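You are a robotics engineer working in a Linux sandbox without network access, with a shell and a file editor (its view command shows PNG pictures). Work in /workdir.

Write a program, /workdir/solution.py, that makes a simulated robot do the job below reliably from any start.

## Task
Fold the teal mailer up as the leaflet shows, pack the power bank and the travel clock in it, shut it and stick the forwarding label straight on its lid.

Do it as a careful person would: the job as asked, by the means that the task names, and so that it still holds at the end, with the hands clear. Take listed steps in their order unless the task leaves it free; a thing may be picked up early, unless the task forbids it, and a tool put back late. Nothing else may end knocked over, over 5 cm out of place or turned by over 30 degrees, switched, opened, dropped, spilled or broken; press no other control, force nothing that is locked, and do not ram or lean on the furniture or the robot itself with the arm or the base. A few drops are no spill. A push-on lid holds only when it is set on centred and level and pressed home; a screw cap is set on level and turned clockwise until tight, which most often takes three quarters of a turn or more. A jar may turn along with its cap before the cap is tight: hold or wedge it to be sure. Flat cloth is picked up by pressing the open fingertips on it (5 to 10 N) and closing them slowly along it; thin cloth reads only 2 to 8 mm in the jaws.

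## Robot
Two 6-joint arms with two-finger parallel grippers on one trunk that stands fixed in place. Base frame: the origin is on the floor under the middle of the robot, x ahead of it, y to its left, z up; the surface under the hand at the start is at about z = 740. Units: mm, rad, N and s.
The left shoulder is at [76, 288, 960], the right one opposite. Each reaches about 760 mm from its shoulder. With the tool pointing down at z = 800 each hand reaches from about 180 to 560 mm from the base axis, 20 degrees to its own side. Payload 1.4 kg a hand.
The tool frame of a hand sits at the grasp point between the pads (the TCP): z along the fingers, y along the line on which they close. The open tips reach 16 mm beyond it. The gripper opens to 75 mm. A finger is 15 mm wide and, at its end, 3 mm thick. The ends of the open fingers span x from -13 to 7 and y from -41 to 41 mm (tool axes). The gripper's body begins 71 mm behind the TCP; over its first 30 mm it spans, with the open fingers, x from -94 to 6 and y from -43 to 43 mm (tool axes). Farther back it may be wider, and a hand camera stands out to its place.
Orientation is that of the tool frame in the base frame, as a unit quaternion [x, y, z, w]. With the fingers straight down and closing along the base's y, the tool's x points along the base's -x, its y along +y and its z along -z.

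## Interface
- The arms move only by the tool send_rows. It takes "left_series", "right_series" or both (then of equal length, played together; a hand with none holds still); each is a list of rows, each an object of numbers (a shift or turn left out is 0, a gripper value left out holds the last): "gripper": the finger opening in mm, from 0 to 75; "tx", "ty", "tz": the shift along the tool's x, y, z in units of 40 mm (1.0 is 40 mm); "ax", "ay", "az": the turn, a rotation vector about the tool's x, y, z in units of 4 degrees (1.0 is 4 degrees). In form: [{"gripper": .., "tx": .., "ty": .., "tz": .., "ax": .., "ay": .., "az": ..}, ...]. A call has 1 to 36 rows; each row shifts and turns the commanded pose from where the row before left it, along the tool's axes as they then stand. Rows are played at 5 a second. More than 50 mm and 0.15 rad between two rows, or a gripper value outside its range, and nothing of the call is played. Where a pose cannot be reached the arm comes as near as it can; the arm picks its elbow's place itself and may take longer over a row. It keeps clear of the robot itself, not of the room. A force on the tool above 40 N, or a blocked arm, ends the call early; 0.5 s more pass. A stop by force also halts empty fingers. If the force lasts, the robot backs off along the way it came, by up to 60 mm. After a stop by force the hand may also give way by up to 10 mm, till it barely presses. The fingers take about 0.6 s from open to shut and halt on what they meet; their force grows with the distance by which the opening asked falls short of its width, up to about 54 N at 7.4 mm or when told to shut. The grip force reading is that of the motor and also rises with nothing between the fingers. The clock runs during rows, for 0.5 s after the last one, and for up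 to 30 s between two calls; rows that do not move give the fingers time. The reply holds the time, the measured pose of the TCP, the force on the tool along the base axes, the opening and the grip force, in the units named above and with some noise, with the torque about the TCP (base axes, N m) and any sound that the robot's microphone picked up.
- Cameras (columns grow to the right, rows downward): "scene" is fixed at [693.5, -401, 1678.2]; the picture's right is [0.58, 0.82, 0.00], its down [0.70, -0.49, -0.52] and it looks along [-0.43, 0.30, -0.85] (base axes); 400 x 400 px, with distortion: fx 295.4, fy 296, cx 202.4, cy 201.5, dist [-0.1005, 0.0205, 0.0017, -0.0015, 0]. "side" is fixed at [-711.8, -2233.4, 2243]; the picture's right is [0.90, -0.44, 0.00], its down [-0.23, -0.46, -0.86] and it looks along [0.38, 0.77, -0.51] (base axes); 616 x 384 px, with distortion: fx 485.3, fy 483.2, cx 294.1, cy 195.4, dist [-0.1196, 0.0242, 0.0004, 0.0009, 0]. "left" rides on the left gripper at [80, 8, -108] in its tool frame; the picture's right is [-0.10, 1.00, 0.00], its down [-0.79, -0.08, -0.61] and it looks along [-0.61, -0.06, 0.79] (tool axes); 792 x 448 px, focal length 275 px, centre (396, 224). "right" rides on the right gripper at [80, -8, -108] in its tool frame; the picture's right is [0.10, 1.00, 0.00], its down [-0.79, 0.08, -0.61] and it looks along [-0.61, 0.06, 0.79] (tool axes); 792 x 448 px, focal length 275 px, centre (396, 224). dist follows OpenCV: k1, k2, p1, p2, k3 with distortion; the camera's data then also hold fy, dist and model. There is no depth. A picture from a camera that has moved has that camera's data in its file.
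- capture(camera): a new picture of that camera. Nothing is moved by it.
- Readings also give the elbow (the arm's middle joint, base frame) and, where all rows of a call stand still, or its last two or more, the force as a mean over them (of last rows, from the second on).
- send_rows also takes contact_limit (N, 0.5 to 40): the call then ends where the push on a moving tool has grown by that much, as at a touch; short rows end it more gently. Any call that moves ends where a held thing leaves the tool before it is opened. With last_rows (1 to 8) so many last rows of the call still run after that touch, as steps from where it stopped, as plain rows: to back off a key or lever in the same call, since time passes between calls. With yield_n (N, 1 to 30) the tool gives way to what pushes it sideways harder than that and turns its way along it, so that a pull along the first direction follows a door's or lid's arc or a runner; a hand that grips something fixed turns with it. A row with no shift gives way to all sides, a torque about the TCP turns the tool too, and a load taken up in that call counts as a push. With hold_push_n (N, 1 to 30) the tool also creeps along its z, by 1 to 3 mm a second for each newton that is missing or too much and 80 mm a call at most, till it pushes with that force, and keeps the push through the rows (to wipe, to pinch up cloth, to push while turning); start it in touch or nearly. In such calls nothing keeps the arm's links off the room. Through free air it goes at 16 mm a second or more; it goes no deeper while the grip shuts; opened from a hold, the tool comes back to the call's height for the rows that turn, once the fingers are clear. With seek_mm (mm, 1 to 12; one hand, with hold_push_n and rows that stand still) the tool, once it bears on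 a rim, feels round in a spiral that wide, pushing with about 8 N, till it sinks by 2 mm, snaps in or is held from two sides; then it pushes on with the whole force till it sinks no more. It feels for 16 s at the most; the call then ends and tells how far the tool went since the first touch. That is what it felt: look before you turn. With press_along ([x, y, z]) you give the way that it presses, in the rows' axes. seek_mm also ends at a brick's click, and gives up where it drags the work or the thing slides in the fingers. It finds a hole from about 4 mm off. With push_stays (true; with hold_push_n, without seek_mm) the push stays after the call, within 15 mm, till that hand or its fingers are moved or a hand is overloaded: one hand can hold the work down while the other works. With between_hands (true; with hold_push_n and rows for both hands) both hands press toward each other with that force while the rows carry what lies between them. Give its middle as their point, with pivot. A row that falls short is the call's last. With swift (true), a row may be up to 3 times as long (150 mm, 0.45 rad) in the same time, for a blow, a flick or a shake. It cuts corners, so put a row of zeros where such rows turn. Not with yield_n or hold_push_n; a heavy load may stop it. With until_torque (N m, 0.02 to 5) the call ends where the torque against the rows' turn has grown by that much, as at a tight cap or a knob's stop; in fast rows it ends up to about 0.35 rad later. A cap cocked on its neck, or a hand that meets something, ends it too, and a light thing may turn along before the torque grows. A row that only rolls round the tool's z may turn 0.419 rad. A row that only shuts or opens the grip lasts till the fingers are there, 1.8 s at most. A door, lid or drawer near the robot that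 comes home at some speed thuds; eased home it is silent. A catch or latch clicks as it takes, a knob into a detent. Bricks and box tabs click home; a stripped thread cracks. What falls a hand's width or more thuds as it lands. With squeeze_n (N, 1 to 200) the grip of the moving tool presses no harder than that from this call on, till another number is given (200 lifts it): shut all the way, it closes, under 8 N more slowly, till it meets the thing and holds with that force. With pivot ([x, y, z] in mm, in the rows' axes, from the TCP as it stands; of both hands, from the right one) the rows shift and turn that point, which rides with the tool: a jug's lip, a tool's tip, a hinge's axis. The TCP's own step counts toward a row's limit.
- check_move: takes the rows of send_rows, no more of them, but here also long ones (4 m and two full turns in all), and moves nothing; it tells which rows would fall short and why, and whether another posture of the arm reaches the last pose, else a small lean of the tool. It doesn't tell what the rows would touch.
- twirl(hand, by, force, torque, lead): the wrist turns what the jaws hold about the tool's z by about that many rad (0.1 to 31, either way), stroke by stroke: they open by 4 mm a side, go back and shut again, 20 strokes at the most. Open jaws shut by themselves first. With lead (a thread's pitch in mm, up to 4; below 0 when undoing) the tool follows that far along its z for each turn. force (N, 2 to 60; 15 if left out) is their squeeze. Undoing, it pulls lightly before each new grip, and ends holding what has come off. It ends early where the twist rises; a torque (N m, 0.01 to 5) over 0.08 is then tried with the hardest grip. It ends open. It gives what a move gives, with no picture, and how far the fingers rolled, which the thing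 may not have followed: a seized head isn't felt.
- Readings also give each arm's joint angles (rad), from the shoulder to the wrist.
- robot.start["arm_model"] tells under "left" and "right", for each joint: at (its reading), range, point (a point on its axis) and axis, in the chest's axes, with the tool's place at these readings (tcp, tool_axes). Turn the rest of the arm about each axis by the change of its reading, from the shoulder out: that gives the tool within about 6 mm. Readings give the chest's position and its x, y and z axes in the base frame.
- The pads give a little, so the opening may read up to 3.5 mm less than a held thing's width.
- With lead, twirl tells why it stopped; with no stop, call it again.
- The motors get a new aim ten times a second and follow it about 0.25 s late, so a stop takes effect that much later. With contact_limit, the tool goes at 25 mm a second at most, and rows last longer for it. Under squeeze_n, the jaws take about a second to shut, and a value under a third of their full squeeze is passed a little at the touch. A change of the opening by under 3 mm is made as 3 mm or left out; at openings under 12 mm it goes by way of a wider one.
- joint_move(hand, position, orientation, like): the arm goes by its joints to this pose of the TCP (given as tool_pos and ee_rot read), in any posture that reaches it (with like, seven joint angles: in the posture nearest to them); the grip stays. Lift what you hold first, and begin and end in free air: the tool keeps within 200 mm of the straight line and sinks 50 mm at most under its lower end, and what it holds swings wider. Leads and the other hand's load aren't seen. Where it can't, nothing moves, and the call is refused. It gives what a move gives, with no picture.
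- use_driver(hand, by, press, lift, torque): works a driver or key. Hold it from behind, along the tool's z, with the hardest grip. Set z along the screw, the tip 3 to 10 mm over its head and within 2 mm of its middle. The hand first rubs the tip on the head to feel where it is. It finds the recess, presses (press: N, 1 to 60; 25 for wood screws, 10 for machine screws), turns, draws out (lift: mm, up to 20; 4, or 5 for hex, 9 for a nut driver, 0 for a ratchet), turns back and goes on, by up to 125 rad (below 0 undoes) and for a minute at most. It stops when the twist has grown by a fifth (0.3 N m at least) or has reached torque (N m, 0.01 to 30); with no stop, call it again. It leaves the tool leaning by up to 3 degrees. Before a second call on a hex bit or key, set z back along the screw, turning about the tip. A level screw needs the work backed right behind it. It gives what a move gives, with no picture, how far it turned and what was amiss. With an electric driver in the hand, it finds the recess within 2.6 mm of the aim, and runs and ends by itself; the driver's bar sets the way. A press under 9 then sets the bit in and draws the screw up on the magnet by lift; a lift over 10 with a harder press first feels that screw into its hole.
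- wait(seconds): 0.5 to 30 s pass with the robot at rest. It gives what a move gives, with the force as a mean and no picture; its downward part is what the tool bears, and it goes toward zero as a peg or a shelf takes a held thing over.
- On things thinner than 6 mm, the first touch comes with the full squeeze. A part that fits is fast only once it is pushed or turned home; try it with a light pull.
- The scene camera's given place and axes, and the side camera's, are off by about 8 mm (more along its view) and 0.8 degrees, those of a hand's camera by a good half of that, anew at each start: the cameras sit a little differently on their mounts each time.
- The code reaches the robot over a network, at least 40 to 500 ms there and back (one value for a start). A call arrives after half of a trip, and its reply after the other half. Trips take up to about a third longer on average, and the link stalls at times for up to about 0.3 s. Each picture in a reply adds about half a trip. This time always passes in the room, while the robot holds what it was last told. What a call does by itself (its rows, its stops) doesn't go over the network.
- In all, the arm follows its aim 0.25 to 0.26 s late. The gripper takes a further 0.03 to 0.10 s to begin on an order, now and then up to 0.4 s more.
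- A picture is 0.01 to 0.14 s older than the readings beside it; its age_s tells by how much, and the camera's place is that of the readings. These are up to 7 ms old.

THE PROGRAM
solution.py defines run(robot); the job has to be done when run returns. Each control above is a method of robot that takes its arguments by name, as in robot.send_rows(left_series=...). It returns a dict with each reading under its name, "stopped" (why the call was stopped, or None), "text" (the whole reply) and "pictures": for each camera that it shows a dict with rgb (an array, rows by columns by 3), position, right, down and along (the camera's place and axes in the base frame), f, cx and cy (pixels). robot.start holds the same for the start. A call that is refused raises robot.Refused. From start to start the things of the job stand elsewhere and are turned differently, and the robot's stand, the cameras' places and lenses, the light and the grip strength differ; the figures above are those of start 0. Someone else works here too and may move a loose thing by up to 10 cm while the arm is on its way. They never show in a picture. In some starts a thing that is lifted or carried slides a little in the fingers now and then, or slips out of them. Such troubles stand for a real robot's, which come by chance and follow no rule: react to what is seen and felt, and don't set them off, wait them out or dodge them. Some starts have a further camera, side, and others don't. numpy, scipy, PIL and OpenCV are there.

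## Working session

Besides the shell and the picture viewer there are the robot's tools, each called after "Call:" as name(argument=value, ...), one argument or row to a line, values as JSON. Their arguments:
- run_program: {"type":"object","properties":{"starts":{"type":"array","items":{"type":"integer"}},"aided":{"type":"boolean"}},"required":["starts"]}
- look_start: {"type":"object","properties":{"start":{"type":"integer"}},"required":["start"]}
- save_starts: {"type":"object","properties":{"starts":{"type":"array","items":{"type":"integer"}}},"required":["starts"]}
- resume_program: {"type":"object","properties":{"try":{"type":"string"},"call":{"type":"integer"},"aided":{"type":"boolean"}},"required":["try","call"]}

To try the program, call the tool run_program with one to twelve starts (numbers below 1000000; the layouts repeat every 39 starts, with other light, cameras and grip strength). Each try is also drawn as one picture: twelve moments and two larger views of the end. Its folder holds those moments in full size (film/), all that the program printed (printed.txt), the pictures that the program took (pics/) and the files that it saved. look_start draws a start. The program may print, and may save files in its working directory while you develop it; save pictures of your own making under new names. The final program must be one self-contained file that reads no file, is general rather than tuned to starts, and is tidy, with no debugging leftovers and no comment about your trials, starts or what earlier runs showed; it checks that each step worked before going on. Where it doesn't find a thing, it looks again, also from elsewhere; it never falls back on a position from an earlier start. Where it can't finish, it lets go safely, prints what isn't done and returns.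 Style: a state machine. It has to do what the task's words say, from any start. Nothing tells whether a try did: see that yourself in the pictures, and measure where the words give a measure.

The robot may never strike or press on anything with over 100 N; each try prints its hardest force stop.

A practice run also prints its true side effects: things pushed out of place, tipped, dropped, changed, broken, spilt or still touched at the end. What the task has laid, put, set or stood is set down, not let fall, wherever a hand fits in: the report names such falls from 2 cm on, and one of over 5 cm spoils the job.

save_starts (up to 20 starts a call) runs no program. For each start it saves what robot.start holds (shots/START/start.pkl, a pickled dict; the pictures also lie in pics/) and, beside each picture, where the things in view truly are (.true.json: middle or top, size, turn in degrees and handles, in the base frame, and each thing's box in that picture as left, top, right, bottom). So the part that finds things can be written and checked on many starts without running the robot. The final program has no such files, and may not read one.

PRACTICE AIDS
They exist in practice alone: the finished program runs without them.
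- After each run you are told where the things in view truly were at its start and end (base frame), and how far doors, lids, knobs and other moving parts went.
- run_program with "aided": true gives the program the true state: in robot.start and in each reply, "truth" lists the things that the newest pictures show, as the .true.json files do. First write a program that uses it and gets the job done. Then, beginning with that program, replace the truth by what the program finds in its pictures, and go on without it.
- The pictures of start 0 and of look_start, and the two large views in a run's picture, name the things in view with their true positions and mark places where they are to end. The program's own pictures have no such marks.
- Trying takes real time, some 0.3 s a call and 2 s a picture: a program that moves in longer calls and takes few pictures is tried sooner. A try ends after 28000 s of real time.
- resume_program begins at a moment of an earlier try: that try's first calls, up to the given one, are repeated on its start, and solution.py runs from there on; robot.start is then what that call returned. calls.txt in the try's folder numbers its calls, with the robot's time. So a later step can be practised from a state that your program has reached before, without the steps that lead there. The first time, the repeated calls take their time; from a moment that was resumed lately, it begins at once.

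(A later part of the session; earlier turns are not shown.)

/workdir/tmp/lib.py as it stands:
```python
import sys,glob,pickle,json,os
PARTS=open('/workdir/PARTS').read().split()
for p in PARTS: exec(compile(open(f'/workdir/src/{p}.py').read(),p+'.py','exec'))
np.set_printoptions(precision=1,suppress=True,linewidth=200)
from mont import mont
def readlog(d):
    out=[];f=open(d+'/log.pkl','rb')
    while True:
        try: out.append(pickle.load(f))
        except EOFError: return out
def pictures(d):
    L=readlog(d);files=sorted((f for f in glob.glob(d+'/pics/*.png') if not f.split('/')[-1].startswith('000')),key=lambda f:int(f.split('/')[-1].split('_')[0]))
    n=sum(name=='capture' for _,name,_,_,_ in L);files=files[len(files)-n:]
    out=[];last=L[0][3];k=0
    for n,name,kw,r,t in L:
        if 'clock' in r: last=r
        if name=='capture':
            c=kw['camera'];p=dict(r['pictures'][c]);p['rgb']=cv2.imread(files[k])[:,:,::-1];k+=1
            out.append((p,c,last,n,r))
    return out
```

```bash
cd /workdir; cat src/job.py; cat src/bench.py
```

```text
# ---------------------------------------------------------------- the job

class State(enum.Enum):
    SURVEY = 'finding the things'
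    RAISE_EAR = 'raising a front ear'
    RAISE_FRONT = 'raising the front wall'
    FOLD_FRONT = 'folding the front wall'
    FOLD_BACK = 'folding the back wall'
    FOLD_EARS = 'folding the ears'
    ROLL_SIDES = 'rolling in the sides'
    PACK = 'packing the power bank and the travel clock'
    BEND_TUCK = 'folding the tuck flap'
    CURL_WINGS = 'folding the wings'
    SHUT = 'shutting the lid'
    LABEL = 'sticking on the label'
    FINISH = 'clearing the hands'
    RECOVER = 'letting go and looking again'
    GIVE_UP = 'giving up'
    DONE = 'done'


class Job(Bench):
    """The state machine. Each state checks its own goal: it moves on if that is met, else works and comes up again."""
    MOST_VISITS = 14

    def __init__(self, robot):
        super().__init__(robot)
        self.troubles = Setback, robot.Refused
        self.state = self.pending = State.SURVEY
        self.visits, self.tries = Counter(), Counter()
        self.items = [Thing('power bank', (46, 88, 17), 'white', 8), Thing('travel clock', (54, 72, 18), 'red', 7)]
        self.label = Thing('forwarding label', (*2 * LABEL, 0), 'white', 0)
        self.rolled, self.parked, self.packed = set(), set(), set()

    def run(self):
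        while self.state is not State.DONE:
            self.state = self.step(self.state)

    def step(self, state):
        self.visits[state] += 1
        if state not in (State.RECOVER, State.GIVE_UP):
            self.pending = state
        if self.visits[state] > self.MOST_VISITS * (1 + (state is State.RECOVER)):
            return State.GIVE_UP
        try:
            return getattr(self, state.name.lower())()
        except self.troubles as trouble:
            print(f'While {state.value}: {trouble}.')
            return State.DONE if state is State.GIVE_UP else State.RECOVER

    def short(self, name, least):
        """Whether a crease needs more work; each finished try lowers the bar a little."""
        self.inspect(name)
        return self.belief.angle(name) < least - 3 * self.tries[name]

    def expect(self, **angles):
        """A stroke is about to bring creases to some angles, or may fail to."""
        for name, angle in angles.items():
            self.belief.expect(name, angle, max(12, abs(angle - self.belief.angle(name)) / 2.5))

    def stage(self, fold, handles):
        """Bring the mailer to where a fold has room and hold it there. Gives the stroke for it."""
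        loose = [item for item in self.items if item.name not in self.parked | self.packed]
        with self.planner.ignoring(item.name for item in loose):
            place, work, hold = self.planner.station(fold, self.hold)
            swept = [rim_at(self.planner.passage(place), self.belief.shape), rim_at(place, work.shapes)]
        for item in loose:
            gaps = [item.block.gaps(points).min() for points in swept]
            gaps += [(item.block.gaps(stroke.balls[0]) - Bulk.RADII).min() for stroke in (work, hold) if stroke]
            if min(gaps) < 18:
                self.park(item)
        self.bring(place, handles, hold)
        if hold:
            self.take(hold)
            self.bear()
        else:
            self.release()
            self.stand_back([OTHER[work.hand]])
        return self.choose(fold.works, work.hand)

    # ---- finding things

    def survey(self):
        shots = self.overview()
        self.belief.put((400, 25, -90), 150, 100)
        if not (self.locate(shots[2], 150, range(0, 360, 30)) and self.locate(shots[3], 50, [0])):
            raise Setback('the mailer was not found')
        for shot in shots[:2] + shots[4:]:
            self.learn([shot], reaches=(24, 16, 10, 6))
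        self.chart(shots)
        for hand in HANDS:
            self.stand_back([OTHER[hand]])
            weights = np.zeros(Belief.SIZE)
            weights[Belief.ARM[hand]] = 1 / ArmModel.SPREAD
            for _ in range(5):
                target = apply(self.belief.box(), self.planner.random.uniform((-90, -70, 0), (90, 90, 0)))
                shots.append(self.view([hand], target, lambda shot: self.belief.gain(shot, weights), distance=(150, 230), count=12))
                self.notice(shots[-1], 0.3, 0.1)
            self.belief.see_fingertips([shot for shot in shots if shot.hand == hand])
        self.chart(shots)
        return State.RAISE_EAR

    def chart(self, shots):
        """Note where the things are, and where the table is bare."""
        for shot in shots:
            self.belief.aim(shot, self.belief.mean)
        for item in self.items:
            self.spot(item, shots)
        self.spot_label(shots)
        self.planner.ground = Ground(shots, self.belief.box() @ BLANK.frames(self.belief.shape), self.planner.blocks.values())

    def spot(self, item, shots):
        """Look for an item on the table in some pictures."""
        matches = [match for shot in shots for match in item.find(shot, TABLE_Z, 'table')]
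        if matches:
            item.pose = min(matches, key=lambda match: match[0])[1]
            self.planner.blocks[item.name] = item.block
        return bool(matches)

    def spot_label(self, shots):
        """Look for the label on its feeder in some pictures; its x axis points off the feeder."""
        matches = [(*match, shot) for shot in shots for match in self.label.find(shot, FEEDER_TOP, 'dark')]
        if matches:
            _, pose, shot = min(matches, key=lambda match: match[0])
            sides = np.array([[(way * x, y, 0) for x in (50, 70, 90) for y in (-30, 0, 30)] for way in BOTH])
            dark = Colours(sample(shot.image, shot.pixels(apply(pose, sides)))).dark.mean(1)
            self.label.pose = pose @ frame(rot_z(180 * dark.argmin()))
            self.planner.blocks['feeder'] = Block(self.label.pose @ frame(None, (-49, 0, -38)), (60, 60, 38))
        return bool(matches)

    # ---- folding

    def raise_ear(self):
        if not self.short(FIRST_EAR, 19):
            return State.RAISE_FRONT
        stroke = self.stage(RAISE_EAR, FLOOR_DRAG)
        self.approach(stroke)
        arm, box, roll = self.arms[stroke.hand], self.belief.box(), stroke.legs['roll']
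        self.expect(**{FIRST_EAR: 20})
        self.leg(stroke, 'press', rest=2)
        self.leg(stroke, 'shut', openings=30, rest=3, squeeze_n=8)
        for pose, opening, force in zip(roll.poses, roll.openings, roll.forces):
            planted = box @ pose @ frame(None, stroke.values['side'] * (arm.width - opening) / 2 * Y)
            self.rig.move(stroke.hand, planted, 30, force, roll.point, rest=1)
        self.leg(stroke, 'open', rest=1)
        self.leg(stroke, 'leave', squeeze_n=200)
        self.look(stroke.hand, 4, 1.5)
        return State.RAISE_EAR

    def bite(self, stroke, **angles):
        """Take a flap by its faces."""
        self.approach(stroke)
        self.expect(**angles)
        self.leg(stroke, 'in', step=6, rest=1)
        self.leg(stroke, 'shut', rest=3)
        self.shut_on(stroke.hand, 1, 5)

    def swing(self, stroke, iron, **angles):
        """Fold a bitten flap over, and ease it back to where it will stay."""
        self.expect(**angles)
        self.leg(stroke, 'over', step=10)
        if iron:
            self.leg(stroke, 'iron', rest=iron)
        self.leg(stroke, 'back', step=8, rest=2)
        self.rig.grip(stroke.hand, 36)
        self.leg(stroke, 'leave')
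        self.look(stroke.hand, 10, 3)

    def raise_front(self):
        if not self.short('front', 36):
            return State.FOLD_FRONT
        if self.short(FIRST_EAR, 17):
            return State.RAISE_EAR
        stroke = self.stage(RAISE_FRONT, FLOOR_DRAG)
        self.bite(stroke, **{FIRST_EAR: 25})
        self.release()
        self.stand_back([OTHER[stroke.hand]])
        self.swing(stroke, 0, front=45)
        return State.RAISE_FRONT

    def fold_front(self):
        if not self.short('front', 82):
            return State.FOLD_BACK
        stroke = self.stage(FOLD_FRONT, FLOOR_DRAG)
        self.bite(stroke)
        self.swing(stroke, 12, front=90, front_earL=-20, front_earR=-20)
        self.tries['front'] += 1
        return State.FOLD_FRONT

    def fold_back(self):
        if not self.short('back', 80):
            return State.FOLD_EARS
        stroke = self.stage(FOLD_BACK, FRONT_CLAMP)
        if stroke.legs['in'].raised:
            self.steer(frame(None, 30 * UP))
            self.belief.lift(24)
        self.bite(stroke, **{BACK_EAR: 10})
        self.belief.lift(0)
        stroke.reshape(BLANK.changed(self.belief.shape, back=stroke.shapes[0, BLANK.index['back']]))
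        goals = {self.hold.hand: self.anchor, stroke.hand: self.belief.box() @ stroke.legs['shut'].poses}
        self.rig.play({hand: self.rig.along(hand, goal, step=8) for hand, goal in goals.items()}, rest=2)
        self.release()
        self.stand_back([OTHER[stroke.hand]])
        self.swing(stroke, 3, back=86, back_earL=0, back_earR=0)
        self.tries['back'] += 1
        return State.FOLD_BACK

    def fold_ears(self):
        for ear, fold in FOLD_EAR.items():
            if ear[-1] not in self.rolled and self.short(ear, 80):
                stroke = self.stage(fold, FRONT_CLAMP)
                self.approach(stroke)
                self.expect(**{ear: 88})
                self.leg(stroke, 'over', slice(0, 7), step=8)
                self.follow(stroke, 'over', slice(7, None))
                self.leg(stroke, 'back', step=8)
                self.leg(stroke, 'leave')
                self.belief.loosen(0, 0, 4)
                self.look(stroke.hand)
                self.tries[ear] += 1
                return State.FOLD_EARS
        return State.ROLL_SIDES

    def roll_sides(self):
        return State.FINISH

    # ---- ending

    def finish(self):
        self.release()
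        self.stand_back()
        return State.DONE

    def let_go(self):
        """Open the hands, back them off and bring them clear."""
        self.hold = None
        self.belief.lift(0)
        for hand, arm in self.arms.items():
            if arm.tool[2, 3] < TABLE_Z + 200:
                self.rig.grip(hand, min(arm.width + 30, WIDE), squeeze_n=200)
                away = [goal for goal in (backed(arm.tool, 60)[0], lifted(arm.tool, 50)) if arm.model.solve(goal)[1] > 0]
                self.rig.move(hand, away[:1] or arm.tool, step=8)
        self.stand_back()

    def recover(self):
        self.let_go()
        if self.pending is not State.SURVEY:
            self.belief.loosen(10, 4, 7)
            shots = self.overview()
            for shot in shots[2:]:
                self.notice(shot)
        return self.pending

    def give_up(self):
        states = list(State)
        print('Not done:', ', '.join(state.value for state in states[states.index(self.pending):states.index(State.FINISH)]))
        self.let_go()
        return State.DONE


def run(robot):
    Job(robot).run()


# ---------------------------------------------------------------- looking, playing strokes and shifting the mailer

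class Bench:
    """The robot at its table, with what it believes."""
    HOME = np.array([230.0, 330.0, 960.0])
    OUTLOOKS = (((320, 230, 990), 10, 65), ((300, 170, 980), 0, -5), ((330, 260, 975), 0, -60))

    def __init__(self, robot):
        self.rig = Rig(robot)
        self.arms = self.rig.arms
        self.belief = Belief({hand: arm.model for hand, arm in self.arms.items()})
        self.planner = Planner(self.arms, self.belief)
        self.hold, self.anchor = None, None
        self.loads = {}

    # ---- going about

    @property
    def free_hands(self):
        return [hand for hand in HANDS if hand not in self.loads and not (self.hold and self.hold.hand == hand)]

    def travel(self, hand, goal, opening=None, load=None):
        arm = self.arms[hand]
        path = self.planner.route(hand, goal, max(arm.width, opening or 0), load)
        self.rig.play({hand: (arm.commands(path), opening)}, rest=2)

    def stand_back(self, hands=HANDS):
        for hand in hands:
            goal = frame(DOWN, self.HOME * (1, SIDE[hand], 1))
            if hand in self.free_hands and apart(self.arms[hand].tool, goal)[0] > 30:
                self.travel(hand, goal, WIDE)

    # ---- looking

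    def overview(self):
        """Pictures of the whole table, from high above it."""
        shots = []
        for place, pitch, yaw in self.OUTLOOKS:
            goals = {hand: frame(rot_z(SIDE[hand] * yaw) @ rot_y(-pitch) @ DOWN, np.multiply(place, (1, SIDE[hand], 1))) for hand in HANDS}
            self.rig.play({hand: self.rig.along(hand, goal, WIDE, step=28, angle=6) for hand, goal in goals.items()}, rest=3)
            shots += [self.rig.shot(hand) for hand in HANDS]
        return shots

    def view(self, hands, target, worth, **ranges):
        """Take a picture of a target from where it is worth most."""
        options = [(worth(shot), hand, tool) for hand in hands for tool, shot in self.planner.views(hand, target, **ranges)]
        if not options:
            raise Setback('no camera can get a view')
        _, hand, tool = max(options, key=lambda option: option[0])
        self.travel(hand, tool, WIDE)
        return self.rig.shot(hand)

    def learn(self, shots, start=None, reaches=(16, 10, 6)):
        """Fit the belief to pictures, if they bear it out."""
        mean, cov, found = self.belief.interpret(shots, start, reaches)
        agreement = np.concatenate([edges.agreement() for edges in found])
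        if len(agreement) >= 20 and agreement.mean() > 0.62:
            self.belief.adopt(mean, cov)
            return True
        return False

    def locate(self, shot, reach, turns):
        """Find the mailer in a picture, within some reach and turns of where it is believed to be."""
        steps = np.arange(-reach, reach + 1, 50.0)
        start = self.belief.mean.copy()
        self.belief.aim(shot, start)
        place = cover([shot], self.belief.shape, self.belief.place + list(itertools.product(steps, steps, turns)))
        start[Belief.PLACE.start + np.array([0, 1, 5])] = place
        return self.learn([shot], start, (30, 20, 14, 9, 6))

    def notice(self, shot, shift=2.0, twist=0.6):
        """Follow the mailer in a picture, however it has moved."""
        self.belief.loosen(shift, twist, 2.0)
        if len(self.belief.edges(shot, self.belief.mean).points) < 25 or self.learn([shot]):
            return
        self.belief.loosen(12, 4, 10)
        if not self.learn([shot], reaches=(28, 18, 12, 6)):
            self.belief.loosen(60, 25, 0)
            if not self.locate(shot, 100, (-30, 0, 30)):
                raise Setback('the mailer does not look as it should')

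    def look(self, hand, shift=2.0, twist=0.6):
        self.notice(self.rig.shot(hand), shift, twist)

    def inspect(self, *names):
        """Look till the angles of some creases are known."""
        for _ in range(4):
            doubtful = np.array([name in names and self.belief.doubt(name) > 3 for name in BLANK.names])
            if not doubtful.any():
                return
            weights = np.r_[np.zeros(Belief.SHAPE.start), doubtful]
            pivots = apply(self.belief.box() @ BLANK.frames(self.belief.shape), BLANK.pivot * (1, 0.9, 1))
            middles = [apply(self.belief.box() @ panel, (*outline.mean(0), 0))
                       for panel, outline in zip(BLANK.frames(self.belief.shape), BLANK.outlines)]
            target = np.mean(np.array(middles)[doubtful], 0)
            self.notice(self.view(self.free_hands, target, lambda shot: self.belief.gain(shot, weights), steepness=(20, 80), count=12), 1, 0.3)
        raise Setback(f"cannot make out how {' and '.join(names)} stand")

    # ---- strokes

    def leg(self, stroke, name, part=slice(None), openings=None, **options):
        leg, box = stroke.legs[name], self.belief.box()
        openings = leg.openings[part] if openings is None else openings
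        self.rig.move(stroke.hand, box @ leg.poses[part], openings, rotate(box[:3, :3], leg.forces[part]), leg.point, **options)

    def arrive(self, stroke, name, part=slice(None), tolerance=1.2, **options):
        """Play a leg and end exactly at its last pose."""
        leg = stroke.legs[name]
        self.leg(stroke, name, part, rest=2, **options)
        self.rig.settle(stroke.hand, self.belief.box() @ leg.poses[part][-1], leg.point, tolerance)

    def follow(self, stroke, name, part=slice(None), tolerance=4.0, most=22.0, offset=np.zeros(3), **options):
        """Play a leg pose by pose, making up for how far the card holds the fingers back. Gives that amount."""
        leg, box, arm = stroke.legs[name], self.belief.box(), self.arms[stroke.hand]
        for pose, opening, force in list(zip(box @ leg.poses, leg.openings, rotate(box[:3, :3], leg.forces)))[part]:
            for _ in range(3):
                self.rig.move(stroke.hand, frame(None, offset) @ pose, opening, force, leg.point, step=7.5, **options)
                error = apply(pose, leg.point) - apply(arm.tool, leg.point)
                offset = offset + 0.8 * error
                offset *= min(1, most / np.linalg.norm(offset))
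                if np.linalg.norm(error) < tolerance:
                    break
        return offset

    def choose(self, families, hand):
        stroke = self.planner.best(families, hand)
        if stroke is None:
            raise Setback(f'the {hand} hand has no room for its stroke')
        return stroke

    def approach(self, stroke):
        """Go to a stroke's start, look again, and come up close."""
        near, before = stroke.legs['near'], self.belief.place
        self.stand_back([OTHER[stroke.hand]])
        self.travel(stroke.hand, self.belief.box() @ near.poses[0], near.openings[0])
        self.look(stroke.hand)
        if np.linalg.norm((self.belief.place - before) / (15, 15, 6)) > 1:
            raise Setback('the mailer has moved')
        stroke.reshape(self.belief.shape)
        self.arrive(stroke, 'near', slice(1, None))

    def shut_on(self, hand, least, most):
        """Check that the shut fingers hold something of the right thickness."""
        if not least < self.arms[hand].width < most:
            raise Setback(f'the {hand} fingers missed their hold')

    # ---- holding and shifting the mailer

    def take(self, hold):
        """Have a hand hold the mailer, by a wall between its fingers or by pressing on it."""
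        if hold.same(self.hold):
            return
        self.release()
        self.approach(hold)
        box, arm = self.belief.box(), self.arms[hold.hand]
        self.anchor = box @ hold.legs['press'].poses[-1]
        if 'in' in hold.legs:
            self.arrive(hold, 'in', step=10)
            self.rig.grip(hold.hand, 0, rest=3, squeeze_n=200)
            self.shut_on(hold.hand, 1, 13)
            self.anchor = self.anchor @ inverse(box @ hold.legs['in'].poses[-1]) @ arm.tool
            self.belief.expect('front', hold.shapes[-1, BLANK.index['front']], 2)
        else:
            self.leg(hold, 'press', rest=1)
        self.hold = hold

    def bear(self, share=1.0):
        """Bring the holding hand to its anchor, bearing down with a share of its push."""
        leg = self.hold.legs['press']
        forces = share * np.c_[[0.4, 0.8, 1]] * leg.forces[-1]
        self.rig.move(self.hold.hand, [self.anchor] * 3, None, forces, leg.point, step=10, angle=3, rest=2)

    def steer(self, motion):
        """Move the held mailer from its place by a motion in the base frame, and keep it there."""
        goal = motion @ self.anchor
        self.rig.move(self.hold.hand, goal, step=8, angle=3, rest=2)
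        self.rig.settle(self.hold.hand, goal)

    def release(self):
        if self.hold:
            hold, self.hold = self.hold, None
            self.rig.move(hold.hand, self.anchor, rest=1)
            if 'in' in hold.legs:
                self.rig.grip(hold.hand, 30)
                self.rig.move(hold.hand, backed(self.arms[hold.hand].tool, 65))
            else:
                self.rig.move(hold.hand, lifted(self.anchor, [10, 55]))
            self.belief.loosen(2, 0.6, 2)

    def slide(self, places):
        """Slide the held mailer along some places."""
        hand, leg = self.hold.hand, self.hold.legs['press']
        grip, clamped = inverse(self.belief.box()) @ self.anchor, 'in' in self.hold.legs
        goals = box_at(places) @ grip
        self.rig.move(hand, goals, None, leg.forces[-1] * (not clamped), leg.point, step=14, angle=4, rest=2)
        if clamped:
            self.rig.settle(hand, goals[-1])
        reached = self.arms[hand].tool @ inverse(grip)
        spreads = (3, 1) if clamped else (10, 3 + abs(places[-1, 2] - places[0, 2]) / 4)
        self.belief.put((*reached[:2, 3], wrap(heading(reached[:3, 0]))), *spreads)
        self.anchor = self.belief.box() @ grip
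        if not clamped:
            self.look(hand)

    def bring(self, place, handles, wanted=None):
        """Get the mailer to a place, with as few changes of hold as may be."""
        for _ in range(8):
            miss = place - self.belief.place
            if np.hypot(*miss[:2]) < 9 and abs(wrap(miss[2])) < 3:
                return
            places = self.planner.passage(place)
            handle, count = self.planner.handle(handles, places, [self.hold, wanted])
            self.take(handle)
            self.stand_back()
            self.slide(places[:count])
        raise Setback('the mailer will not go to its place')
```

```bash
cd /workdir; cat src/plan.py; cat src/repertoire.py
```

```text
# ---------------------------------------------------------------- choosing strokes, places and routes

class Leg:
    """Part of a stroke: tool poses in the box frame, with the opening, push and mailer's shape at each.

    The mailer may be raised off the table for it, and the hand may be alone, the other having let go.
    """

    def __init__(self, poses, opening, shape, point=TIP_END, touches=(), press=0.0, way=-UP):
        self.poses, self.point = poses, np.reshape(point, (-1, 3))[0]
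        count = poses.shape[:-2]
        self.openings, self.shape = np.broadcast_to(opening, count), shape
        self.touches = np.isin(BLANK.names, touches)
        self.forces = np.broadcast_to(press, count)[..., None] * way
        self.raised, self.alone = 0.0, False


class Family:
    """A kind of stroke: a function that gives its cost and named legs, and the values to try for its arguments."""

    def __init__(self, build, **values):
        self.build, self.names = build, list(values)
        self.rows = np.array(list(itertools.product(*values.values())), float)

    def outline(self, shape):
        """The cost of each member, and the first and last poses of its legs."""
        cost, legs = self.build(shape, **{name: self.rows[:, [i]] for i, name in enumerate(self.names)})
        poses = [np.broadcast_to(leg.poses[..., [0, -1], :, :], (len(self.rows), 2, 4, 4)) for leg in legs.values()]
        return np.broadcast_to(cost, (len(self.rows), 1))[:, 0], np.concatenate(poses, 1)


class Stroke:
    """One member of a family, for one hand."""

    def __init__(self, family, row, hand, shape):
        self.family, self.row, self.hand = family, row, hand
        self.values = dict(zip(family.names, family.rows[row, :, None]))
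        self.margin, self.balls = 0.0, None
        self.reshape(shape)

    def reshape(self, shape):
        cost, self.legs = self.family.build(shape, **self.values)
        self.cost = float(np.sum(cost))

    def same(self, other):
        return other is not None and (self.family, self.row, self.hand) == (other.family, other.row, other.hand)

    @property
    def shapes(self):
        return np.concatenate([np.broadcast_to(leg.shape, (len(leg.poses), BLANK.count)) for leg in self.legs.values()])

    @property
    def shared(self):
        """The poses at which the other hand is still there."""
        return np.concatenate([[not leg.alone] * len(leg.poses) for leg in self.legs.values()])

    def gap_to(self, balls):
        return min(map(np.min, map(Bulk.between, balls, self.balls[:, self.shared])))

    @property
    def score(self):
        return min(self.margin, Planner.AMPLE) - self.cost


def rim_at(places, shapes):
    """Points along the mailer's edges in all of some shapes, for each of some places."""
    rim = apply(BLANK.frames(shapes)[..., BLANK.owner[::4], :, :], BLANK.edge[::4]).reshape(-1, 3)
    boxes = box_at(places)
    return rim @ np.swapaxes(boxes[..., :3, :3], -1, -2) + boxes[..., None, :3, 3]


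def thread(ends, nodes, gaps, length, berth):
    """Corners of the shortest way between two ends, by way of some nodes, that keeps a berth where the ends allow."""
    end_gaps = gaps(ends)

    def clear(points):
        allowed = np.min([gap + 0.2 * length(points, end) for gap, end in zip(end_gaps, ends)], 0)
        return gaps(points) > np.minimum(berth, allowed) - 3
    if clear(np.linspace(*ends, int(length(*ends) / 14) + 3)).all():
        return ends
    nodes = np.r_[ends, nodes[clear(nodes)]]
    costs, checked = length(nodes[:, None], nodes) + 40, set()
    for _ in range(400):
        before = csgraph.dijkstra(csr_matrix(costs), indices=1, return_predecessors=True)[1]
        if before[0] < 0:
            break
        way = [0]
        while way[-1] != 1:
            way.append(before[way[-1]])
        for a, b in zip(way, way[1:]):
            if (a, b) not in checked and not clear(np.linspace(nodes[a], nodes[b], int(costs[a, b] / 14))).all():
                costs[a, b] = costs[b, a] = 0
                break
            checked.add((a, b))
        else:
            return nodes[way]
    return None


class Planner:
    """Knows what is in the way, and finds strokes, places and routes that keep clear of it."""
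    AMPLE, BERTH, APART = 14.0, 28.0, 14.0
    SHIFTS = np.array(list(itertools.product(range(-90, 61, 30), range(-175, 141, 35), range(-36, 37, 12))), float)

    def __init__(self, arms, belief):
        self.arms, self.belief = arms, belief
        self.blocks, self.ignored, self.ground = {}, set(), None
        self.random = np.random.default_rng(0)

    @contextmanager
    def ignoring(self, names):
        before, self.ignored = self.ignored, self.ignored | set(names)
        try:
            yield
        finally:
            self.ignored = before

    def thing_gaps(self, points):
        gaps = self.ground.gaps(points) if self.ground else np.full(points.shape[:-1], np.inf)
        return np.min([gaps] + [block.gaps(points) for name, block in self.blocks.items() if name not in self.ignored], 0)

    def free_gaps(self, balls, panels):
        """The least gap from an arm's balls to the table, the mailer and other things."""
        gaps = np.min([balls[..., 2] - TABLE_Z, BLANK.gaps(panels, balls).min(-2), self.thing_gaps(balls)], 0)
        return (gaps - Bulk.RADII).min(-1)

    def work_gaps(self, balls, card=np.inf):
        """Like free gaps, ball by ball, for a hand at work: the fingers' places are known best and need least room."""
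        near = np.minimum(card, self.thing_gaps(balls) - Bulk.RADII)
        return np.minimum((near + 2) * Bulk.CARE, balls[..., 2] - TABLE_Z - Bulk.RADII + Bulk.AT_WORK)

    @staticmethod
    def body_gap(commanded):
        """The room left before the robot would refuse a command as too near its own stand."""
        return (STAND.gaps(commanded) - Bulk.RADII)[..., :Bulk.LOWER].min(-1) - 12

    def clearance(self, places, shapes):
        """The room that the mailer has at each of some places, in any of some shapes."""
        points = rim_at(places, shapes)
        gaps = np.minimum(self.thing_gaps(points), np.maximum(points[..., 0] - 110, 0) + STAND.gaps(points) / 4)
        return np.minimum(gaps.min(-1), self.ground.support(places) - 45)

    def rate(self, stroke, box):
        """The least room that a stroke has, to things (mm) or to the joints' limits (degrees)."""
        arm, margins, swept = self.arms[stroke.hand], [], []
        for leg in stroke.legs.values():
            base, forces = frame(None, leg.raised * UP) @ box, rotate(box[:3, :3], leg.forces)
            q, spare = arm.model.solve(base @ leg.poses, exact=False)
            urged = q + arm.model.strain(q, forces, leg.point)
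            balls, commanded = (Bulk.centres(links, leg.openings) for links in (arm.model.links(q), arm.chain.forward(urged)))
            card = BLANK.gaps(base @ BLANK.frames(leg.shape), balls) - Bulk.RADII
            card[:, leg.touches, :Bulk.FINGERS] = np.inf
            margins += [spare.min(), arm.model.spare(urged).min() + 4, self.work_gaps(balls, card.min(1)).min(),
                        self.body_gap(commanded).min(), 50 - np.degrees(np.abs(np.diff(q, axis=0)).max(initial=0)),
                        self.ground.support(balls[forces[:, 2] < -6, :Bulk.FINGERS:Bulk.FINGERS // 2]).min(initial=99)]
            swept.append([balls, commanded])
        stroke.margin, stroke.balls = min(margins), np.concatenate(swept, 1)
        return stroke

    def strokes(self, families, box, shape, hands=HANDS, count=1, limit=80):
        """The best strokes of some families, the best first."""
        promising = []
        for family in families:
            cost, poses = family.outline(shape)
            for hand in hands:
                spare = self.arms[hand].model.solve(box @ poses, exact=False)[1].min(1)
                bound = np.minimum(spare, self.AMPLE) - cost
                promising += [(bound[row], family, row, hand) for row in np.flatnonzero(spare > 0)]
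        promising.sort(key=lambda entry: -entry[0])
        found = []
        for bound, family, row, hand in promising[:limit]:
            if len(found) >= count and found[count - 1].score >= bound:
                break
            stroke = self.rate(Stroke(family, row, hand, shape), box)
            if stroke.margin > 0:
                found = sorted(found + [stroke], key=lambda s: -s.score)
        return found[:count]

    def best(self, families, hand):
        """The best stroke for a hand, where the mailer and the other hand are now."""
        found = self.strokes(families, self.belief.box(), self.belief.shape, [hand], count=24)
        for stroke in found:
            stroke.margin = min(stroke.margin, stroke.gap_to(self.arms[OTHER[hand]].balls) - self.APART / 2)
        return max((stroke for stroke in found if stroke.margin > 0), key=lambda stroke: stroke.score, default=None)

    def pair(self, works, holds, box, shape, hand, kept=None):
        """The best stroke for a hand, with a hold for the other if any are named. Gives score, margin, stroke and hold."""
        best = -np.inf, 0, None, None
        workers = self.strokes(works, box, shape, [hand], count=6 if holds else 1)
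        if not workers or not holds:
            return (workers[0].score, workers[0].margin, workers[0], None) if workers else best
        panels = box @ BLANK.frames(workers[0].shapes[workers[0].shared])
        for hold in self.strokes(holds, box, shape, [OTHER[hand]], count=30):
            pressed = hold.balls[:, -1]
            card = (BLANK.gaps(panels, pressed[0]) - Bulk.RADII + 2) * Bulk.CARE
            card[:, hold.legs['press'].touches, :Bulk.FINGERS] = np.inf
            for work in workers:
                margin = min(work.margin, hold.margin, card.min(), self.AMPLE)
                cost = work.cost + hold.cost - 3 * hold.same(kept)
                if margin > 0 and margin - cost > best[0]:
                    margin = min(margin, work.gap_to(pressed) - self.APART)
                    if margin > 0 and margin - cost > best[0]:
                        best = margin - cost, margin, work, hold
        return best

    def station(self, fold, kept=None):
        """A place for the mailer, at or near one of a fold's stations, with a stroke and a hold for it."""
        here, shape, options = self.belief.place, self.belief.shape, []
        for hand, *nominal in fold.stations:
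            shifts = np.r_[[[*(here[:2] - nominal[:2]), wrap(here[2] - nominal[2])]], self.SHIFTS]
            costs = np.linalg.norm(shifts / (30, 40, 10), axis=1) + (abs(shifts[0, 2]) / 60 + 1.5) * (np.arange(len(shifts)) > 0)
            roomy = self.clearance(nominal + shifts, shape) > 12
            options += [(cost, hand, place) for cost, place in zip(costs[roomy], (nominal + shifts)[roomy]) if cost < 8]
        best, tried = (-np.inf, 0), 0
        for cost, hand, place in sorted(options, key=lambda option: option[0])[:150]:
            score, margin, work, hold = self.pair(fold.works, fold.holds, box_at(place), shape, hand, kept)
            if work and score - cost > best[0] and self.clearance(place, work.shapes) > 8:
                best = score - cost, margin, place, work, hold
            tried += best[1] > 0
            if best[1] >= fold.ample - 0.5 * tried and tried > 0:
                break
        if not tried:
            raise Setback('there is no place with room for the next fold')
        return best[2:]

    def passage(self, goal):
        """Places by way of which the mailer can slide to a goal."""
        start, shape = self.belief.place, self.belief.shape
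        short = wrap(goal[2] - start[2])

        def length(a, b):
            return np.linalg.norm((a - b) * (1, 1, 3.5), axis=-1)
        for twist in (short, short - 360 * np.sign(short)):
            ends = np.array([start, (*goal[:2], start[2] + twist)])
            nodes = self.random.uniform((320, -170, ends[:, 2].min() - 10), (490, 170, ends[:, 2].max() + 10), (250, 3))
            corners = thread(ends, nodes, lambda places: self.clearance(places, shape), length, 15)
            if corners is not None:
                return np.concatenate([np.linspace(a, b, int(length(a, b) / 20) + 2)[1:] for a, b in zip(corners, corners[1:])])
        raise Setback('the mailer has no free way')

    def handle(self, families, places, wanted):
        """The hold that takes the mailer farthest along some places, and how many of them; wanted ones come first."""
        box, shape, best = self.belief.box(), self.belief.shape, (-np.inf, None, 0)
        for hold in self.strokes(families, box, shape, count=60, limit=200):
            model, leg = self.arms[hold.hand].model, hold.legs['press']
            q, spare = model.solve(box_at(places) @ leg.poses[-1], exact=False)
            balls = Bulk.centres(model.links(q), leg.openings[-1])
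            margins = np.min([spare, self.work_gaps(balls).min(-1), self.body_gap(balls), np.full(len(q), self.AMPLE)], 0)
            count = np.argmax(np.r_[margins < 2, True])
            if count >= min(3, len(places)):
                score = 2 * count + 30 * (count == len(places)) + min(hold.margin, margins[:count].min()) - hold.cost
                best = max(best, (score + 12 * sum(map(hold.same, wanted)), hold, count), key=lambda entry: entry[0])
        if best[1] is None:
            raise Setback('no hand can shift the mailer')
        return best[1:]

    def route(self, hand, goal, opening, load=None):
        """Joint angles by way of which the hand gets to a frame, clear of everything; load is points of what it holds."""
        arm, others = self.arms[hand], self.arms[OTHER[hand]].balls
        panels = self.belief.box() @ BLANK.frames(self.belief.shape)

        def gaps(q):
            links = arm.model.links(q)
            balls, commanded = Bulk.centres(links, opening), Bulk.centres(arm.chain.forward(q), opening)
            arms = np.minimum(Bulk.between(balls, others[0]), Bulk.between(commanded, others[1])).min(-1)
            least = [self.free_gaps(balls, panels), arms, self.body_gap(commanded) + 12]
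            if load is not None:
                points = apply(links[0][:, None], load)
                least += [BLANK.gaps(panels, points).min((1, 2)), self.thing_gaps(points).min(1), points[..., 2].min(1) - TABLE_Z]
            return np.min(least, 0)

        def length(a, b):
            return np.linalg.norm((a - b) * (400, 400, 330, 230, 180, 110), axis=-1)
        ends = np.array([arm.q, arm.joint_path(goal)])
        backed = [frame(None, up * UP) @ T @ frame(None, -back * UP) for T in (arm.tool, goal)
                  for back, up in ((40, 0), (90, 0), (0, 40), (0, 90), (60, 60), (30, 150))]
        backed, spare = arm.model.solve(np.array(backed), exact=False)
        for spread in (1, 1.6):
            about = ends[0] + self.random.uniform(-0.2, 1.2, (90, 1)) * (ends[1] - ends[0])
            about += spread * self.random.normal((0, -0.25, 0, -0.1, 0, 0), (0.3, 0.3, 0.25, 0.4, 0.3, 0.4), (90, 6))
            nodes = np.r_[backed[spare > 0], np.clip(about, *(arm.chain.limits + (0.15, -0.15)).T)]
            corners = thread(ends, nodes, gaps, length, self.BERTH / spread)
            if corners is not None:
                return self.paced(corners, length)
        raise Setback(f'the {hand} hand has no free way')

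    @staticmethod
    def paced(corners, length):
        """Rows along straight lines of joint angles, slow at the corners."""
        rows = []
        for a, b in zip(corners, corners[1:]):
            t = np.linspace(0, 1, int(length(a, b) / 32) + 3)[1:, None]
            rows.append(a + (b - a) * (t - 0.7 * np.sin(2 * np.pi * t) / (2 * np.pi)))
        return np.concatenate(rows)

    def views(self, hand, target, steepness=(30, 85), distance=(160, 290), count=24):
        """Some tool frames from which a hand's camera has a target in its clear half, each with its planned shot."""
        arm, other, draw = self.arms[hand], self.arms[OTHER[hand]].balls[0], self.random.uniform
        ahead = rotate(rot_z(draw(0, 360, 700)) @ rot_y(draw(*steepness, 700)), X)
        axes = pointing(ahead, self.random.normal(size=(700, 3))) @ rot_x(draw(-24, -8, 700)) @ rot_y(draw(-25, 25, 700))
        tools = frame(axes, target - draw(*distance, (700, 1)) * ahead) @ inverse(arm.model.mount)
        q, spare = arm.model.solve(tools, exact=False)
        tools, q = tools[spare > 8][:5 * count], q[spare > 8][:5 * count]
        balls = Bulk.centres(arm.model.links(q), WIDE)
        gaps = [self.free_gaps(balls, self.belief.box() @ BLANK.frames(self.belief.shape)),
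                Bulk.between(balls, other).min(-1) - 15, self.body_gap(balls)]
        return [(tools[i], Shot(arm, q[i], [balls[i], other])) for i in np.flatnonzero(np.min(gaps, 0) > 25)[:count]]


# ---------------------------------------------------------------- the folds: strokes, holds and stations

class Fold:
    """Strokes for one piece of work, holds for the other hand, stations (hand, x, y, yaw), and the room that will do."""

    def __init__(self, works, holds, *stations, ample=9.0):
        self.works, self.holds, self.stations, self.ample = works, holds, stations, ample


def station(end, x, y, yaw):
    """A station for the right hand at the R end, or its mirror image for the left hand at the L end."""
    return ('right', x, y, yaw) if end == 'R' else ('left', x, -y, -180 - yaw)


BOTH, ROUND = (1, -1), range(0, 360, 30)
FLAT = ['floor'] + [name + end for name in ('outer', 'top', 'inner') for end in SIGN]
FIRST_EAR, BACK_EAR, FLAT_PLACE = 'front_earL', 'back_earR', (400, -40, -119)
UPRIGHT = 88.5

FLOOR_DRAG = [Family(press_stroke(FLAT + ['front', 'back'], opening=WIDE, push=5.0), x=(-45, 0, 45), y=[5], facing=ROUND, lean=(0, 15))]
FLAP_HOLD = [Family(press_stroke(FLAT, opening=50.0, push=10.0), x=(80, 120), y=[0], facing=ROUND, lean=(10, 25))]
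FRONT_CLAMP = [Family(clamp_stroke('front', 7.0, UPRIGHT), side=BOTH, lean=(0, 15, 30, 42), along=(-40, -22, 22, 40))]
SIDE_CLAMP = {end: [Family(clamp_stroke('outer' + end, 9.0), side=BOTH, lean=(15, 30, 45, 55), along=(-20, 0, 20))] for end in SIGN}
TRAY_CLAMP = FRONT_CLAMP + SIDE_CLAMP['R'] + SIDE_CLAMP['L']
LID_DRAG = [Family(press_stroke(BLANK.names, WALL, WIDE, 5.0), x=[0], y=[0], facing=ROUND, lean=(0, 15, 30))]

RAISE_EAR = Fold([Family(pinch_stroke(FIRST_EAR), side=BOTH, lean=(0, 10, 20), along=[78])], [], ('left', *FLAT_PLACE))
RAISE_FRONT = Fold([Family(wall_stroke(FIRST_EAR, 92, 52), side=[1], lean=[40], along=[98], slope=[45], middle=[0], last=[0])],
                   FLAP_HOLD, ('left', *FLAT_PLACE))
FOLD_FRONT = Fold([Family(flap_stroke('front'), side=[1], lean=(20, 30, 40, 50), along=(-50, -25, 25, 50))], [], ('right', *FLAT_PLACE), ample=7)
FOLD_BACK = Fold([Family(wall_stroke(BACK_EAR, aloft=True), side=[-1], lean=(-32, -26, -20), along=[100], slope=[50], middle=[0],
                         last=[-25])], FRONT_CLAMP, ('right', 430, 10, -123), ample=4.5)
FOLD_EAR, ROLL, NUDGE, SEAT, CURL = {}, {}, {}, {}, {}
for END, S in SIGN.items():
    FOLD_EAR['front_ear' + END] = Fold(
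        [Family(poke_stroke('front_ear' + END, 156), up=BOTH, along=[-90 * S], lean=(20, 32, 45, 58), twist=ROUND,
                first=(-35, -20, -5), last=(15, 30, 45))], FRONT_CLAMP, station(END, 420, 20, -106))
    FOLD_EAR['back_ear' + END] = Fold(
        [Family(poke_stroke('back_ear' + END, 160, sink=0.5), up=[S], along=(76 * S, 82 * S), lean=(35, 45, 55), twist=ROUND,
                first=(-20, -5, 10), last=(15, 30))], FRONT_CLAMP, station(END, 420, 20, -122), ample=5)
    ROLL[END] = Fold([Family(roll_stroke(END), side=BOTH, lean=(10, 20, 30), along=(-15, 0, 15))], FRONT_CLAMP, station(END, 420, 20, -90))
    NUDGE[END] = [Family(nudge_stroke(END), lean=(20, 35, 50, 60), slope=(50, 65, 80, 90), twist=ROUND)]
    SEAT[END] = [Family(seat_stroke(END), facing=(90, 270), tilt=(-15, 0, 15), along=(-10, 0, 10))]
    CURL[END] = Fold([Family(curl_stroke('wing' + END), side=BOTH, lean=(-50, -35, -20, 0, 20, 35, 50), along=[165 * S],
                             first=(-35, -20, 0), last=(0, 12))], SIDE_CLAMP['L' if END == 'R' else 'R'], station(END, 430, 0, -130), ample=4.5)
BEND_TUCK = Fold([Family(tuck_stroke(), side=BOTH, lean=range(-45, 46, 15), along=(-25, 0, 25), slope=(3, 15, 30), back=(10, 20, 30, 40))],
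                 TRAY_CLAMP, station('L', 430, 10, -133), station('R', 430, 10, -133))
SHUT = Fold([Family(close_stroke(), side=BOTH, lean=range(-30, 31, 15), along=(-25, 0, 25))], [], station('R', 420, -30, -130),
            station('L', 420, -30, -130))
```

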